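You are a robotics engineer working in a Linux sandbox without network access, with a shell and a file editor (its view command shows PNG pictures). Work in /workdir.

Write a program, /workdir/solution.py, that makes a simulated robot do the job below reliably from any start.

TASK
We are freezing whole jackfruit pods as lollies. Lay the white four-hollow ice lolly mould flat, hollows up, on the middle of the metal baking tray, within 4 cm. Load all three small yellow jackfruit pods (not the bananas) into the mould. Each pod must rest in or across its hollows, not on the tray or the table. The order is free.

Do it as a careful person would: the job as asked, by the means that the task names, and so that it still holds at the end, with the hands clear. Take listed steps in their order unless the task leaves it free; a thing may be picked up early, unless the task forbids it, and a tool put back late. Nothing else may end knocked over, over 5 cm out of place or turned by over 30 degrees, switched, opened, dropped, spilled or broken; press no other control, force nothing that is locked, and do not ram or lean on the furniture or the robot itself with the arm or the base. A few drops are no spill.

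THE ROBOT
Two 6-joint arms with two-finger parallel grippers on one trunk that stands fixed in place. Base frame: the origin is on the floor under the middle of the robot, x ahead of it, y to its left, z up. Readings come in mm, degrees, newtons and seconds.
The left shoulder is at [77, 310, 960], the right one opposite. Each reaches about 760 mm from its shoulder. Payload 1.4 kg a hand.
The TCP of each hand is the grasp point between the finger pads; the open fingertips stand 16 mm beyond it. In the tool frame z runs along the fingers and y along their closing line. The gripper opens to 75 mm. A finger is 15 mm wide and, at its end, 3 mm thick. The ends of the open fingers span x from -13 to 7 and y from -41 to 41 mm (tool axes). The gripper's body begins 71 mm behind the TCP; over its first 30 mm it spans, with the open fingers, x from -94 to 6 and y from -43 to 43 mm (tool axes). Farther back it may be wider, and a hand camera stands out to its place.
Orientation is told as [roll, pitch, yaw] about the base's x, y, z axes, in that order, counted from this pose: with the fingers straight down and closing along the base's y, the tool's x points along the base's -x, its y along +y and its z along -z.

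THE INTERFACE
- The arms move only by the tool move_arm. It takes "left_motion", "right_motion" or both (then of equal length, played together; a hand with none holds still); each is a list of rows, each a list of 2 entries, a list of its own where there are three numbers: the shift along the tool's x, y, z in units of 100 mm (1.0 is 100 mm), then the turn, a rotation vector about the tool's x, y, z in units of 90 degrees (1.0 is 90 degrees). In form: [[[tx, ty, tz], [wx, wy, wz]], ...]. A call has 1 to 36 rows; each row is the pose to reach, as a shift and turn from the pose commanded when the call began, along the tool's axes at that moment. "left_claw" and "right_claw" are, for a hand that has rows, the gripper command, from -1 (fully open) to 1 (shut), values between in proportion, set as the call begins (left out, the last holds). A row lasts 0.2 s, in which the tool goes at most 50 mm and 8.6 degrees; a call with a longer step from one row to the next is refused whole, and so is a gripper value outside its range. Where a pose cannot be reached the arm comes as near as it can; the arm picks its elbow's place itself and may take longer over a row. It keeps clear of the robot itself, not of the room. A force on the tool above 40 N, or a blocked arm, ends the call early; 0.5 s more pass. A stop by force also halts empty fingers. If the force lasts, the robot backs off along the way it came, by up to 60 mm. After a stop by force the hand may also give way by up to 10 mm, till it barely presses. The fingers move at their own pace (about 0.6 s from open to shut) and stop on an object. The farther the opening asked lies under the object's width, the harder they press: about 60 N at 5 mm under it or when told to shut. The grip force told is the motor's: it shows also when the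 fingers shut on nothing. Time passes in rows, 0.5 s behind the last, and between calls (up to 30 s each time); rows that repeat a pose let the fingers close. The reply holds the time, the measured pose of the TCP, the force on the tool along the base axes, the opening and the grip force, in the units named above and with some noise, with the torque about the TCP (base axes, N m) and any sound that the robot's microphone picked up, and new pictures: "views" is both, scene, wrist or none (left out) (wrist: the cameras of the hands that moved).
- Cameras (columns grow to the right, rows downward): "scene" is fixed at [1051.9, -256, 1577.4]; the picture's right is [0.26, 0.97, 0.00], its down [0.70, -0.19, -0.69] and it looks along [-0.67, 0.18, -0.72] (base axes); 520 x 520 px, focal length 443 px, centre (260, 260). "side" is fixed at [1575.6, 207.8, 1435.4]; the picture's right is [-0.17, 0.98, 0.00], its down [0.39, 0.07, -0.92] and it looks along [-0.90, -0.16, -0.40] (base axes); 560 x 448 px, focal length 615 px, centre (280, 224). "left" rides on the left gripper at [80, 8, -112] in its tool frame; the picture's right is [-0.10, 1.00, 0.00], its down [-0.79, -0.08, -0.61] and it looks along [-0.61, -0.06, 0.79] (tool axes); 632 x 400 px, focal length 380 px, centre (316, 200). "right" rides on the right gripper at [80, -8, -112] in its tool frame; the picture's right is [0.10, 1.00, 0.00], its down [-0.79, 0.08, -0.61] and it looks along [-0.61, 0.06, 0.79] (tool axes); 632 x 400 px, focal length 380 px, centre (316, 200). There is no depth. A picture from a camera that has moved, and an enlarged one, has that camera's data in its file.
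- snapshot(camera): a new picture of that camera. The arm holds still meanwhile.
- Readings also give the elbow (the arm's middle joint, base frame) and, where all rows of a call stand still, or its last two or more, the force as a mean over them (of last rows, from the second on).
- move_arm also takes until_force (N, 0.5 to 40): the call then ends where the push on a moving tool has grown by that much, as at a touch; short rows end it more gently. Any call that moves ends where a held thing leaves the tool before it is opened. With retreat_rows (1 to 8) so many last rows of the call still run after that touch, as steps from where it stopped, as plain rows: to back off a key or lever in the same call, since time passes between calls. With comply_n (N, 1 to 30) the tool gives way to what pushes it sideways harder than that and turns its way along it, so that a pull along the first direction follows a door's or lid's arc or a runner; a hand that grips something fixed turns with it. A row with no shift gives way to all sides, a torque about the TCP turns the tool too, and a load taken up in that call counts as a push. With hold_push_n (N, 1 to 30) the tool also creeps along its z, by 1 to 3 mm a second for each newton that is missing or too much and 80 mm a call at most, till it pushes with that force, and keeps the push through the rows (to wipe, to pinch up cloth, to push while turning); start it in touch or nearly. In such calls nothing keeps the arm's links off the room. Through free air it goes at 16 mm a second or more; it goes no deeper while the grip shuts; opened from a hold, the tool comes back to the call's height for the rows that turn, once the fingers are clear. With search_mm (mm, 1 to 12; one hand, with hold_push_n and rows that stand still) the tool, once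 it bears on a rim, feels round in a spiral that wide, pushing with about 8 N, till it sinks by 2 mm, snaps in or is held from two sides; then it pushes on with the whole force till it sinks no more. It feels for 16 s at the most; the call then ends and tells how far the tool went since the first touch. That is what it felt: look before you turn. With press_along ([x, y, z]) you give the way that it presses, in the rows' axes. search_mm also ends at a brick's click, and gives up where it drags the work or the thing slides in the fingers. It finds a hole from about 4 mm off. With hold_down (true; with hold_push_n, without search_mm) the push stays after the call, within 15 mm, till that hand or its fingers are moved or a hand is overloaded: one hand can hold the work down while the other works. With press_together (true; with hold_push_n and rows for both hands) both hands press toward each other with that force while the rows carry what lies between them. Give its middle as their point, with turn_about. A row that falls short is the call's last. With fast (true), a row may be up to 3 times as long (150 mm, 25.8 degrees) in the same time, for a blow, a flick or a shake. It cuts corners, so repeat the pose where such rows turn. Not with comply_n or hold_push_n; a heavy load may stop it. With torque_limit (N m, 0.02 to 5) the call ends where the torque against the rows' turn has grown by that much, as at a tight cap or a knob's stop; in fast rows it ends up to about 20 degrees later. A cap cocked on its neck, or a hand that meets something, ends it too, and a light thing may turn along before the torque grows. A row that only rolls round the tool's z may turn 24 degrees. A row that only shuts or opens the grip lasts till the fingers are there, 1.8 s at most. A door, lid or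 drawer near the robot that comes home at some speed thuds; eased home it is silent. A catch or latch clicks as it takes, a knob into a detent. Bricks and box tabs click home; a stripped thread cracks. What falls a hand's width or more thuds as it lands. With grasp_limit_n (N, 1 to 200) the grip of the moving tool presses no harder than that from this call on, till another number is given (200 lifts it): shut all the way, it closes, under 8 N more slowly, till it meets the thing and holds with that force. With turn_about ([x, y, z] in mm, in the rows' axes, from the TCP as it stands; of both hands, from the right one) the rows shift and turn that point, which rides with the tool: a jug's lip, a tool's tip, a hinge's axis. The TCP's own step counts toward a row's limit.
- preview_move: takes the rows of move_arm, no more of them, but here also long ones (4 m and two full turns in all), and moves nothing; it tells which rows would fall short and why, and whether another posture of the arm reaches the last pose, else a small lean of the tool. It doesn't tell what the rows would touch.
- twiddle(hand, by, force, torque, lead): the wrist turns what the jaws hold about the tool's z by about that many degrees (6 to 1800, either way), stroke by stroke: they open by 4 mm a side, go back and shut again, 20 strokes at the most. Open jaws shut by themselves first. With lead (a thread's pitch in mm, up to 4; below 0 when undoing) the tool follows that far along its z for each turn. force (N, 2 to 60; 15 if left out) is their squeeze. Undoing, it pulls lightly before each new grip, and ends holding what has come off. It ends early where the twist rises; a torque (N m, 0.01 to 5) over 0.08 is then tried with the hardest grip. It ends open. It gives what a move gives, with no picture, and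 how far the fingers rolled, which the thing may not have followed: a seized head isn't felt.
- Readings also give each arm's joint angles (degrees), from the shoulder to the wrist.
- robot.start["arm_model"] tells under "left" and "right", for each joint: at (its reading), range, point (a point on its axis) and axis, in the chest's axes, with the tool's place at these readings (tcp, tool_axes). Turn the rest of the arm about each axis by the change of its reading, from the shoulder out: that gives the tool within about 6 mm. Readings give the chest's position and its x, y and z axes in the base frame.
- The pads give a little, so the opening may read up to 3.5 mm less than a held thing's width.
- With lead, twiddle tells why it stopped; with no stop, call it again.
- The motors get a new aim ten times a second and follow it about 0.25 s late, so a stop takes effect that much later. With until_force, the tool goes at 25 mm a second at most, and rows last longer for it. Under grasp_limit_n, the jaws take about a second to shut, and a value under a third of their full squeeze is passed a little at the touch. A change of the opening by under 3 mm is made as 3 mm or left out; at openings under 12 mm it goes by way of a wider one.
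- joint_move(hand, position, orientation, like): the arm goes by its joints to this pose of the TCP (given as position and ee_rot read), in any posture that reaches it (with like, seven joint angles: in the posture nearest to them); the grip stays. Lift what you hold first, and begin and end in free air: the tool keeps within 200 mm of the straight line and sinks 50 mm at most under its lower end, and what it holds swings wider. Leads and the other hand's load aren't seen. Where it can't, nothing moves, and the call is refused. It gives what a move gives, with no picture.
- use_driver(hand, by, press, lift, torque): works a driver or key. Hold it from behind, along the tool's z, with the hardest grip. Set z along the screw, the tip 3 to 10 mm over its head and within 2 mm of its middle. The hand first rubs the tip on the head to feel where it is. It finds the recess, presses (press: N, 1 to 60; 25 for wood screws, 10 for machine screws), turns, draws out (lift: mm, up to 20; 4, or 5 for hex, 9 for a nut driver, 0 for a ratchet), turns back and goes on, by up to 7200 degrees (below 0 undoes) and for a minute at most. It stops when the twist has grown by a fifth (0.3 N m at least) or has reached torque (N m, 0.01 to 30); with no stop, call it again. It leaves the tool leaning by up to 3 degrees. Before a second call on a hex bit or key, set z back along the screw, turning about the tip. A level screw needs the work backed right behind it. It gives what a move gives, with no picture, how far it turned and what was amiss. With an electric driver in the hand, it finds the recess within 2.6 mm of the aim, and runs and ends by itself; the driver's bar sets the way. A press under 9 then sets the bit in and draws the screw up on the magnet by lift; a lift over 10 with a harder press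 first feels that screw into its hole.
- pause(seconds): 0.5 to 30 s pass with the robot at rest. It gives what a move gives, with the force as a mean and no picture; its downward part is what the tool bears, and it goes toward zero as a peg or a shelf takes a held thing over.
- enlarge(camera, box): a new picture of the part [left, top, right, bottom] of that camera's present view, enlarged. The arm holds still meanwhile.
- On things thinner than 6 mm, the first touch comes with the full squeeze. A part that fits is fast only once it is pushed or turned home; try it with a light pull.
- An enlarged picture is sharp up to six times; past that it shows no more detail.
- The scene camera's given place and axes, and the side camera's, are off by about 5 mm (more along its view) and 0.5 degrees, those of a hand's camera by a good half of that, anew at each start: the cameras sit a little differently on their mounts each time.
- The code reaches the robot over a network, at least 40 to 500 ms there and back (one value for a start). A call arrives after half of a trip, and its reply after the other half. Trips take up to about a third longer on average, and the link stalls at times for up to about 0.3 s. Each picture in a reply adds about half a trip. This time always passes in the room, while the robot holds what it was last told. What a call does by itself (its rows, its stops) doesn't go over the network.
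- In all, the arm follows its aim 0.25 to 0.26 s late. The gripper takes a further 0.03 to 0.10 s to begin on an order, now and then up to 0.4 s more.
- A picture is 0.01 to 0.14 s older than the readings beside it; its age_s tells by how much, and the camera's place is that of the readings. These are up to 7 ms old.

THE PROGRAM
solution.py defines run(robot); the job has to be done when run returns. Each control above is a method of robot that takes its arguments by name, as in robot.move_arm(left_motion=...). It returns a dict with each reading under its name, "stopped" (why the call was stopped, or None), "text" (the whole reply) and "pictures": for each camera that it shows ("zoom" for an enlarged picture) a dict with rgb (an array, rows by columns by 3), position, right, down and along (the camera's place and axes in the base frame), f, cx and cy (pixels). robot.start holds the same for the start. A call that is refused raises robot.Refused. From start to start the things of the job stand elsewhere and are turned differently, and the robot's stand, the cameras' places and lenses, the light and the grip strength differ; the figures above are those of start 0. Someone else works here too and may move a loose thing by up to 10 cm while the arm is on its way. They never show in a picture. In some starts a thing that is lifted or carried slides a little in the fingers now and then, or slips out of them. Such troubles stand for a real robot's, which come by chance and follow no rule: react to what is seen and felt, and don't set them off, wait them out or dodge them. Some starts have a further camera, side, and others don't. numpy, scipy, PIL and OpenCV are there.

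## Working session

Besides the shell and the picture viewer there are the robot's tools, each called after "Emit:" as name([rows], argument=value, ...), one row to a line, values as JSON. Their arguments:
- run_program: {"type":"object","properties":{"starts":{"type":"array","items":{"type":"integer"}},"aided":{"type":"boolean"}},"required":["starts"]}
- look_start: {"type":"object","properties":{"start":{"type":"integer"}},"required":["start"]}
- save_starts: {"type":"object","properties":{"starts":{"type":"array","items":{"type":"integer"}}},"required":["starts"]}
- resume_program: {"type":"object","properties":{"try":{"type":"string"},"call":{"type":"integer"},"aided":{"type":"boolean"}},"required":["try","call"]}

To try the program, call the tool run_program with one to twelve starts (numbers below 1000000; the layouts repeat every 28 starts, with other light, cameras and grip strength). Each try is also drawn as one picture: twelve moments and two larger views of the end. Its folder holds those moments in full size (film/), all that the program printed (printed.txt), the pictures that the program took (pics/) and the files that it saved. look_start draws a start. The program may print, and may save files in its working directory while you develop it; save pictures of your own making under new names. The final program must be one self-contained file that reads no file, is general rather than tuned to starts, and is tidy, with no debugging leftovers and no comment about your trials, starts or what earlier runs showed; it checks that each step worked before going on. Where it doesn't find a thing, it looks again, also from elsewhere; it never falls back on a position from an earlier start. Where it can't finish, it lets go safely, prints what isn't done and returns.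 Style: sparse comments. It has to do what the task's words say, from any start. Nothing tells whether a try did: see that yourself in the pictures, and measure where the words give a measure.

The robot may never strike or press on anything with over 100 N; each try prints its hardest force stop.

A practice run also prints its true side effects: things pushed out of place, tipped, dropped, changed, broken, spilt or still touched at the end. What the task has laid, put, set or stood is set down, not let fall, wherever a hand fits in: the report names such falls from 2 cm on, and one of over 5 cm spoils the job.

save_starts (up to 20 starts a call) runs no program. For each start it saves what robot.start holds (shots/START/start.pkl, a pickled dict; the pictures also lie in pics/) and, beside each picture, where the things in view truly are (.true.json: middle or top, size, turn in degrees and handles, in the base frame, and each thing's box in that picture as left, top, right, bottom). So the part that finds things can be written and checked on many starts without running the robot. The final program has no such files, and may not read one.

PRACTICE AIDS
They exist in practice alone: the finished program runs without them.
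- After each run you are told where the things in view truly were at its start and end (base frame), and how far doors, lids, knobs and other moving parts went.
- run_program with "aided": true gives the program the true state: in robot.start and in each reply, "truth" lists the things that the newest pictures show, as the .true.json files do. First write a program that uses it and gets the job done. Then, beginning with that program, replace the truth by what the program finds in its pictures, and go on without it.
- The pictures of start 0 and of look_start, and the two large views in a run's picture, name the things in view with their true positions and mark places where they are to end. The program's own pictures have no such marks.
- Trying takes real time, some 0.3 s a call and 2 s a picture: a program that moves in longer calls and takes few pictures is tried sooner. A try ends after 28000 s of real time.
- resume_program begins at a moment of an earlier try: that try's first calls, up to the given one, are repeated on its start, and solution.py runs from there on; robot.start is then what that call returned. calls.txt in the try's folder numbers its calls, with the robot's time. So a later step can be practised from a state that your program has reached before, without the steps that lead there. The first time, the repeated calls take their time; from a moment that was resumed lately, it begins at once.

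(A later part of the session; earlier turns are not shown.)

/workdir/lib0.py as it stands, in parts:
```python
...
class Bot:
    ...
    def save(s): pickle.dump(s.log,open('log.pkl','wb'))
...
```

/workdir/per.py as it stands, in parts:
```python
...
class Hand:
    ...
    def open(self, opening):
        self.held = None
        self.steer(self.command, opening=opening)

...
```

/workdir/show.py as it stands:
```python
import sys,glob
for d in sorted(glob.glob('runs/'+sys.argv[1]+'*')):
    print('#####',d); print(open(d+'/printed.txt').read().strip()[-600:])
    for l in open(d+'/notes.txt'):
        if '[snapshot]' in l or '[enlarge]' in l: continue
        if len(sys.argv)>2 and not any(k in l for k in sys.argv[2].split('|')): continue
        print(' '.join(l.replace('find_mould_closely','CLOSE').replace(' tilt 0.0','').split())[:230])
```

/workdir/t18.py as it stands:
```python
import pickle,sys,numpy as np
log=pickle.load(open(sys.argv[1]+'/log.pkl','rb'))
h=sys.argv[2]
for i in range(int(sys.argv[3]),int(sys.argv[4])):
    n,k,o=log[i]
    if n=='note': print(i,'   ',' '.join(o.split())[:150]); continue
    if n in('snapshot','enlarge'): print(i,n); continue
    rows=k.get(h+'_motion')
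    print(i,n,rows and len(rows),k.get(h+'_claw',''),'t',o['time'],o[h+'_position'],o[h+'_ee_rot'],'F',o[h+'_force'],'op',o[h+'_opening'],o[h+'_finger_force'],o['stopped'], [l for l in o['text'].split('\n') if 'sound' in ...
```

```bash
cd /workdir && python3 show.py 009_start11 'survey|next_step|RAISED|SHORT|grip|open r|open l' | sed -n 12,120p | cut -c1-190; python3 t18.py runs/009_start11 right 205 222
```

```text
Not done: only 2 of 3 pods are in the mould
14 survey ===== off 340.9 loose 3 loaded [] rel [ 21. 338.8]
15 next_step MOULD left cost 30 grasp [564.3 426.7 827.3] yaw -0.4 tilt 21.0 o48 release [549.5 88. 831.3] yaw -0.1 tilt 21.0 False
26 lay_mould RAISED Setback('the mould is not where it was')
40 survey ===== off 327.2 loose 3 loaded [] rel [ 99.5 303.8]
41 next_step MOULD left cost 32 grasp [640.1 330.5 827.1] yaw 5.1 tilt 30.0 o48 release [547.1 27.1 831.1] yaw -0.1 tilt 30.0 False
60 grip left 18.4
104 open left 32.4 32.0
119 survey ===== off 26.4 loose 3 loaded [] rel [6. 8.1]
120 next_step POD left cost 105 grasp [433.7 282.5 823.6] yaw 83.0 tilt 6.0 o62 release [558.1 66. 843.8] yaw -0.2 tilt 24.0 True
142 grip left 32.0
173 open left 41.0 37.5
175 open left 24.0 22.5
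190 survey ===== off 26.8 loose 2 loaded [[-1.0, 30.0, -15.0]] rel [5.5 8.2]
191 next_step POD right cost 116 grasp [ 454.8 -192.8 824.2] yaw -18.4 tilt 18.0 o62 release [554.6 5.4 843.3] yaw -0.3 tilt 36.0 True
213 grip right 32.0
217 go RAISED Setback('the right hand lost what it held')
218 move_pod RAISED Setback('the right hand lost what it held')
232 survey ===== off 26.9 loose 2 loaded [[-1.0, 30.0, -15.0]] rel [5.5 8.5]
233 next_step POD left cost 129 grasp [ 448.9 -191.9 823.2] yaw -22.7 tilt 42.0 o62 release [556. 5.4 843.6] yaw -0.3 tilt 30.0 True
256 move_pod RAISED Setback('the pod is not where it was')
271 survey ===== off 26.9 loose 2 loaded [[-1.0, 30.0, -14.0]] rel [5.6 8.5]
272 next_step POD right cost 146 grasp [ 474.1 -279.9 824.2] yaw -1.8 tilt 18.0 o62 release [549.8 3.5 843.3] yaw 11.7 tilt 36.0 True
294 grip RAISED Setback("the right hand's grip missed")
295 move_pod RAISED Setback("the right hand's grip missed")
297 go RAISED Setback('the right arm stopped: stopped in row 2 (right hand): the held thing left the tool; the commanded pose is now the measured one')
311 survey ===== off 26.8 loose 2 loaded [[-1.0, 30.0, -15.0]] rel [5.5 8.3]
312 next_step POD right cost 169 grasp [ 454.4 -194.3 824.2] yaw -22.4 tilt 18.0 o62 release [549.8 3.5 843.3] yaw 11.6 tilt 36.0 True
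334 grip right 34.3
336 go RAISED Setback('the right hand lost what it held')
337 move_pod RAISED Setback('the right hand lost what it held')
351 survey ===== off 26.8 loose 2 loaded [[-1.0, 30.0, -14.0]] rel [5.5 8.2]
352 next_step POD left cost 177 grasp [ 447.8 -195.9 822.9] yaw -18.4 tilt 45.0 o62 release [556. 5.4 843.6] yaw -0.3 tilt 30.0 True
376 move_pod RAISED Setback('the pod is not where it was')
390 survey ===== off 26.8 loose 2 loaded [[-1.0, 30.0, -14.0]] rel [5.5 8.1]
391 next_step POD right cost 186 grasp [ 476.6 -279. 824.2] yaw -5.5 tilt 18.0 o62 release [549.8 3.5 843.3] yaw 11.7 tilt 36.0 True
413 grip right 24.4
415 go RAISED Setback('the right hand lost what it held')
416 move_pod RAISED Setback('the right hand lost what it held')
430 survey ===== off 26.8 loose 2 loaded [[-1.0, 30.0, -15.0]] rel [5.5 8.2]
431 next_step POD right cost 209 grasp [ 453.8 -197.9 824.2] yaw -18.4 tilt 18.0 o62 release [549.8 3.5 843.3] yaw 11.7 tilt 36.0 True
453 grip right 34.5
482 open right 43.5 37.5
484 open right 26.5 25.3
500 survey ===== off 26.5 loose 1 loaded [[-1.0, 30.0, -12.0], [7.0, -30.0, -6.0]] rel [5.7 7.9]
501 next_step POD right cost 215 grasp [ 479.2 -277.2 824. ] yaw -6.9 tilt 12.0 o62 release [555.9 -55.7 843.6] yaw -0.3 tilt 30.0 True
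523 grip RAISED Setback("the right hand's grip missed")
524 move_pod RAISED Setback("the right hand's grip missed")
538 survey ===== off 26.6 loose 1 loaded [[-1.0, 30.0, -11.0], [7.0, -30.0, -7.0]] rel [5.8 8.3]
539 next_step POD right cost 254 grasp [ 480.6 -275.2 824. ] yaw -15.5 tilt 12.0 o62 release [555.9 -55.7 843.6] yaw -0.3 tilt 30.0 True
561 grip right 23.7
563 go RAISED Setback('the right hand lost what it held')
564 move_pod RAISED Setback('the right hand lost what it held')
578 survey ===== off 26.5 loose 1 loaded [[-1.0, 30.0, -12.0], [6.0, -30.0, -6.0]] rel [5.8 8. ]
579 next_step POD right cost 294 grasp [ 482.5 -276. 824. ] yaw -21.2 tilt 12.0 o62 release [555.9 -55.7 843.6] yaw -0.3 tilt 30.0 True
601 grip right 34.3
603 go RAISED Setback('the right hand lost what it held')
604 move_pod RAISED Setback('the right hand lost what it held')
618 survey ===== off 26.5 loose 1 loaded [[-1.0, 30.0, -13.0], [7.0, -30.0, -6.0]] rel [5.7 7.9]
619 next_step POD right cost 335 grasp [ 482.2 -277.8 824. ] yaw -28.2 tilt 12.0 o62 release [555.9 -55.7 843.6] yaw -0.3 tilt 30.0 True
641 grip RAISED Setback("the right hand's grip missed")
642 move_pod RAISED Setback("the right hand's grip missed")
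644 go RAISED Setback('the right arm stopped: stopped in row 3 (right hand): the held thing left the tool; the commanded pose is now the measured one')
658 survey ===== off 26.5 loose 1 loaded [[-1.0, 30.0, -13.0], [7.0, -30.0, -6.0]] rel [5.8 8. ]
659 next_step POD right cost 375 grasp [ 482.7 -279.7 824. ] yaw -29.8 tilt 12.0 o62 release [555.9 -55.7 843.6] yaw -0.3 tilt 30.0 True
681 grip right 26.9
683 go RAISED Setback('the right hand lost what it held')
684 move_pod RAISED Setback('the right hand lost what it held')
698 survey ===== off 26.6 loose 1 loaded [[-1.0, 30.0, -13.0], [6.0, -30.0, -6.0]] rel [5.7 8.2]
699 next_step POD right cost 416 grasp [ 484.2 -281. 824. ] yaw -36.2 tilt 12.0 o62 release [555.9 -55.7 843.6] yaw -0.3 tilt 30.0 True
722 grip right 20.9
724 go RAISED Setback('the right hand lost what it held')
725 move_pod RAISED Setback('the right hand lost what it held')
739 survey ===== off 26.6 loose 1 loaded [[-1.0, 30.0, -13.0], [7.0, -30.0, -6.0]] rel [5.7 8. ]
740 next_step POD right cost 456 grasp [ 484.8 -282.4 824. ] yaw -40.3 tilt 12.0 o62 release [555.9 -55.7 843.6] yaw -0.3 tilt 30.0 True
762 grip right 25.1
764 go RAISED Setback('the right hand lost what it held')
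765 move_pod RAISED Setback('the right hand lost what it held')
779 survey ===== off 25.4 loose 1 loaded [[-1.0, 30.0, -13.0], [6.0, -30.0, -6.0]] rel [5.9 3.9]
780 next_step POD right cost 496 grasp [ 484.5 -284.1 824. ] yaw -49.1 tilt 12.0 o62 release [555.9 -55.7 843.6] yaw -0.3 tilt 30.0 True
802 grip right 26.5
804 go RAISED Setback('the right hand lost what it held')
805 move_pod RAISED Setback('the right hand lost what it held')
819 survey ===== off 26.6 loose 1 loaded [[-1.0, 30.0, -13.0], [7.0, -30.0, -6.0]] rel [5.7 8. ]
820 next_step POD right cost 536 grasp [ 482.4 -283. 824. ] yaw -57.6 tilt 12.0 o62 release [555.9 -55.7 843.6] yaw -0.3 tilt 30.0 True
842 grip right 20.0
844 go RAISED Setback('the right hand lost what it held')
845 move_pod RAISED Setback('the right hand lost what it held')
859 survey ===== off 26.6 loose 1 loaded [[-1.0, 30.0, -12.0], [7.0, -30.0, -6.0]] rel [5.7 8.3]
860 next_step POD right cost 576 grasp [ 482.3 -282.8 824. ] yaw -61.2 tilt 12.0 o62 release [555.9 -55.7 843.6] yaw -0.3 tilt 30.0 True
882 grip right 20.9
884 go RAISED Setback('the right hand lost what it held')
885 move_pod RAISED Setback('the right hand lost what it held')
899 survey ===== off 26.5 loose 1 loaded [[-1.0, 30.0, -13.0], [6.0, -30.0, -6.0]] rel [5.8 7.9]
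205     find_pods [ 433.3 -241.8 810.5] yaw 170.5 tilt 0.0; [ 452.1 -330.8 810.5] yaw -171.0 tilt 0.0 0.0s
206     go right [ 429.2 -241.1 858.1] yaw -9.7 tilt 15.0 miss [0.9 2.3 8.3] open 62.1 lag 2.7
207 move_arm 4  t 114.9 [431.1, -238.6, 828.1] [-2.2, -13.9, -8.3] F [0.7, 0.7, 2.6] op 62.1 0.0 None []
208 move_arm 1  t 115.7 [429.7, -242.2, 824.1] [-2.4, -13.3, -8.7] F [-0.4, 0.7, 1.8] op 62.1 0.1 None []
209     go right [ 429.2 -241.1 824.1] yaw -9.7 tilt 15.0 miss [ 0.6 -0.8 0.9] open 62.1 lag -4.7
210 snapshot
211     find_pods [ 432.1 -240.5 810.5] yaw 172.1 tilt 0.0; [ 446.5 -330.6 810.5] yaw 170.3 tilt 0.0 0.0s
212 move_arm 2 1.0 t 121.8 [429.5, -242.4, 824.6] [-2.4, -13.3, -8.6] F [-1.2, 0.1, 2.6] op 32.0 3.0 None []
213     grip right 32.0
214 move_arm 4  t 123.2 [426.6, -242.5, 862.9] [-2.7, -12.4, -8.5] F [-3.7, -0.8, -1.4] op 18.4 0.1 None []
215     go right [ 429.6 -242.1 858.5] yaw -9.7 tilt 15.0 miss [-2.9 -0.1 5.1] open 18.4 lag 5.7
216 move_arm 1  t 124.0 [440.9, -212.8, 861.5] [-2.4, -15.1, -7.3] F [-4.3, -1.6, 0.3] op 0.0 24.6 None []
217     go RAISED Setback('the right hand lost what it held')
218     move_pod RAISED Setback('the right hand lost what it held')
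219 move_arm 2  t 125.1 [438.7, -213.3, 883.0] [-2.6, -14.3, -7.3] F [-0.7, 0.1, -2.2] op 0.0 39.5 None []
220     go right [ 440.9 -212.4 885. ] yaw -8.4 tilt 16.7 miss [-2.2 -0.5 -1.1] open 0.0 lag 7.0
221 move_arm 8 -1.0 t 127.3 [271.1, -448.5, 987.6] [-0.2, 2.4, 0.5] F [0.6, 1.3, -1.0] op 75.0 0.1 None []
```

```bash
cd /workdir && python3 show.py 009_start1/../009_start1 'survey|next_step|RAISED|SHORT|grip|open r|open l' | cut -c1-190 | head -90
```

```text
##### runs/009_start1/../009_start1
e measured one
While letting go: the right hand lost what it held
Starting afresh: the right arm stopped: stopped in row 1 (right hand): the held thing left the tool; the commanded pose is now the measured one
While letting go: the right hand lost what it held
Starting afresh: the right hand lost what it held
Starting afresh: the right hand lost what it held
Starting afresh: the right hand lost what it held
Starting afresh: the right hand lost what it held
Starting afresh: the right hand lost what it held
Starting afresh: the right hand's grip missed
Not done: only 2 of 3 pods are in the mould
14 survey ===== off 351.3 loose 3 loaded [] rel [ 20.9 349. ]
15 next_step MOULD left cost 25 grasp [553.2 390.1 827.3] yaw 0.4 tilt 24.0 o48 release [538.8 41.2 831.3] yaw 0.3 tilt 24.0 False
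34 grip left 18.3
78 open left 32.3 32.1
93 survey ===== off 25.3 loose 3 loaded [] rel [ 5.7 -0.9]
94 next_step POD left cost 113 grasp [422.7 299.4 823.8] yaw 82.6 tilt 9.0 o62 release [547.5 70.6 843.7] yaw -0.6 tilt 27.0 True
116 grip left 32.1
147 open left 41.1 36.6
149 open left 24.1 24.6
165 survey ===== off 25.3 loose 2 loaded [[3.0, 32.0, -2.0]] rel [ 5.7 -0.8]
166 next_step POD right cost 118 grasp [ 441.9 -194.5 824.2] yaw -12.8 tilt 18.0 o62 release [544.8 10.1 843.3] yaw -0.6 tilt 36.0 True
171 move_pod RAISED Setback("the mould is not in the hand's view")
183 survey ===== off 25.1 loose 2 loaded [[3.0, 33.0, -1.0]] rel [ 5.9 -0.7]
184 next_step POD right cost 137 grasp [ 461.5 -287.6 824.2] yaw 9.7 tilt 18.0 o62 release [544.8 10.1 843.3] yaw -0.6 tilt 36.0 True
189 move_pod RAISED Setback("the mould is not in the hand's view")
201 survey ===== off 25.2 loose 2 loaded [[3.0, 32.0, -2.0]] rel [ 5.8 -0.7]
202 next_step POD left cost 154 grasp [ 434.6 -192.8 822.1] yaw -12.7 tilt 51.0 o62 release [545.6 10.1 843.5] yaw -0.6 tilt 33.0 True
218 move_pod RAISED Setback('the pod is not where it was')
233 survey ===== off 25.2 loose 2 loaded [[3.0, 32.0, -5.0]] rel [ 5.8 -1. ]
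234 next_step POD right cost 115 grasp [ 513. -203.3 824.2] yaw -16.8 tilt 18.0 o62 release [544.8 10.1 843.3] yaw -0.6 tilt 36.0 True
256 grip right 35.7
284 open right 44.7 38.1
286 open right 27.7 26.1
301 survey ===== off 25.2 loose 1 loaded [[3.0, 33.0, -2.0], [10.0, -31.0, 1.0]] rel [ 5.8 -1.2]
302 next_step POD right cost 169 grasp [ 464.4 -287.2 823.6] yaw 10.1 tilt 6.0 o62 release [546.9 -51.2 843.8] yaw -0.7 tilt 24.0 True
324 grip right 33.6
326 go RAISED Setback('the right arm stopped: stopped in row 1 (right hand): the held thing left the tool; the commanded pose is now the measured one')
327 move_pod RAISED Setback('the right arm stopped: stopped in row 1 (right hand): the held thing left the tool; the commanded pose is now the measured one')
329 go RAISED Setback('the right hand lost what it held')
343 survey ===== off 25.2 loose 1 loaded [[3.0, 32.0, -5.0], [10.0, -31.0, 3.0]] rel [ 5.8 -1.2]
344 next_step POD right cost 209 grasp [ 464.6 -286.3 823.6] yaw 4.5 tilt 6.0 o62 release [547. -51.2 843.8] yaw -0.7 tilt 24.0 True
366 grip right 33.0
368 go RAISED Setback('the right arm stopped: stopped in row 1 (right hand): the held thing left the tool; the commanded pose is now the measured one')
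369 move_pod RAISED Setback('the right arm stopped: stopped in row 1 (right hand): the held thing left the tool; the commanded pose is now the measured one')
371 go RAISED Setback('the right hand lost what it held')
385 survey ===== off 25.3 loose 1 loaded [[3.0, 33.0, -1.0], [10.0, -31.0, 2.0]] rel [ 5.7 -1.2]
386 next_step POD right cost 249 grasp [ 466.2 -287.4 823.6] yaw -2.5 tilt 6.0 o62 release [547. -51.2 843.8] yaw -0.7 tilt 24.0 True
408 grip right 23.4
410 go RAISED Setback('the right arm stopped: stopped in row 1 (right hand): the held thing left the tool; the commanded pose is now the measured one')
411 move_pod RAISED Setback('the right arm stopped: stopped in row 1 (right hand): the held thing left the tool; the commanded pose is now the measured one')
413 go RAISED Setback('the right hand lost what it held')
427 survey ===== off 25.1 loose 1 loaded [[3.0, 33.0, -3.0], [10.0, -31.0, -0.0]] rel [ 5.9 -1.2]
428 next_step POD right cost 290 grasp [ 467.8 -289.1 823.6] yaw -6.1 tilt 6.0 o62 release [547. -51.2 843.8] yaw -0.7 tilt 24.0 True
450 grip right 22.8
452 go RAISED Setback('the right hand lost what it held')
453 move_pod RAISED Setback('the right hand lost what it held')
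467 survey ===== off 25.2 loose 1 loaded [[3.0, 33.0, -2.0], [10.0, -31.0, 1.0]] rel [ 5.8 -1.3]
468 next_step POD right cost 330 grasp [ 471.5 -290.4 823.6] yaw -14.6 tilt 6.0 o62 release [547. -51.2 843.8] yaw -0.7 tilt 24.0 True
490 grip right 27.0
492 go RAISED Setback('the right hand lost what it held')
493 move_pod RAISED Setback('the right hand lost what it held')
507 survey ===== off 25.1 loose 1 loaded [[3.0, 33.0, -4.0], [10.0, -31.0, 2.0]] rel [ 5.9 -1.2]
508 next_step POD right cost 370 grasp [ 472.5 -291.3 823.6] yaw -22.3 tilt 6.0 o62 release [547. -51.3 843.8] yaw -0.7 tilt 24.0 True
531 grip right 26.7
533 go RAISED Setback('the right hand lost what it held')
534 move_pod RAISED Setback('the right hand lost what it held')
548 survey ===== off 25.1 loose 1 loaded [[3.0, 32.0, -3.0], [10.0, -31.0, -0.0]] rel [ 5.9 -1.2]
549 next_step POD right cost 410 grasp [ 473.7 -291.6 823.6] yaw -29.7 tilt 6.0 o62 release [547. -51.2 843.8] yaw -0.7 tilt 24.0 True
571 grip right 32.1
573 go RAISED Setback('the right arm stopped: stopped in row 1 (right hand): the held thing left the tool; the commanded pose is now the measured one')
574 move_pod RAISED Setback('the right arm stopped: stopped in row 1 (right hand): the held thing left the tool; the commanded pose is now the measured one')
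576 go RAISED Setback('the right hand lost what it held')
590 survey ===== off 25.1 loose 1 loaded [[3.0, 33.0, -2.0], [10.0, -31.0, -1.0]] rel [ 5.9 -1.2]
591 next_step POD right cost 450 grasp [ 471.2 -292.1 823.6] yaw -33.9 tilt 6.0 o62 release [547.1 -51.2 843.8] yaw -0.7 tilt 24.0 True
614 grip right 24.9
616 go RAISED Setback('the right arm stopped: stopped in row 1 (right hand): the held thing left the tool; the commanded pose is now the measured one')
617 move_pod RAISED Setback('the right arm stopped: stopped in row 1 (right hand): the held thing left the tool; the commanded pose is now the measured one')
619 go RAISED Setback('the right hand lost what it held')
633 survey ===== off 24.9 loose 1 loaded [[3.0, 33.0, -3.0], [10.0, -31.0, 2.0]] rel [ 6.4 -4.4]
634 next_step POD right cost 491 grasp [ 470.4 -295.6 823.6] yaw -38.5 tilt 6.0 o62 release [547. -51.2 843.8] yaw -0.7 tilt 24.0 True
656 grip right 26.1
659 go RAISED Setback('the right hand lost what it held')
660 move_pod RAISED Setback('the right hand lost what it held')
674 survey ===== off 25.2 loose 1 loaded [[3.0, 33.0, -2.0], [10.0, -31.0, 0.0]] rel [ 5.8 -1.6]
675 next_step POD right cost 532 grasp [ 468.9 -296.2 823.6] yaw -46.2 tilt 6.0 o62 release [547. -51.3 843.8] yaw -0.7 tilt 24.0 True
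698 grip right 31.5
700 go RAISED Setback('the right hand lost what it held')
701 move_pod RAISED Setback('the right hand lost what it held')
```

```bash
cd /workdir && cat > t25.py <<'EOF'
import pickle,sys,numpy as np
from PIL import Image, ImageDraw
log=pickle.load(open(sys.argv[1]+'/log.pkl','rb'))
tiles=[]
for i in map(int,sys.argv[2:]):
    pics=log[i][2]['pictures']
    im=Image.fromarray(list(pics.values())[0]['rgb']).resize((632,400)); ImageDraw.Draw(im).text((4,4),str(i),fill='red'); tiles.append(im)
M=Image.new('RGB',(632*min(3,len(tiles)),400*((len(tiles)+2)//3)))
for k,t in enumerate(tiles): M.paste(t,((k%3)*632,(k//3)*400))
M.save('m.png')
EOF
grep -n "snapshot" runs/009_start11/notes.txt | awk -F'[: ]' '{print $2}' | tr '\n' ' ' | cut -c1-400; python3 t25.py runs/009_start11 139 210 291 450 520 558
```

```text
5 18 24 31 44 50 57 65 88 99 110 123 129 133 139 163 170 181 194 200 204 210 223 236 242 246 254 262 275 281 285 291 302 315 321 325 331 342 355 361 365 374 381 394 400 404 410 421 434 440 444 450 472 479 491 504 510 514 520 529 542 548 552 558 569 582 588 592 598 609 622 628 632 638 649 662 668 672 678 689 702 708 713 719 730 743 749 753 759 770 783 789 793 799 810 823 829 833 839 850 863 869 873
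```

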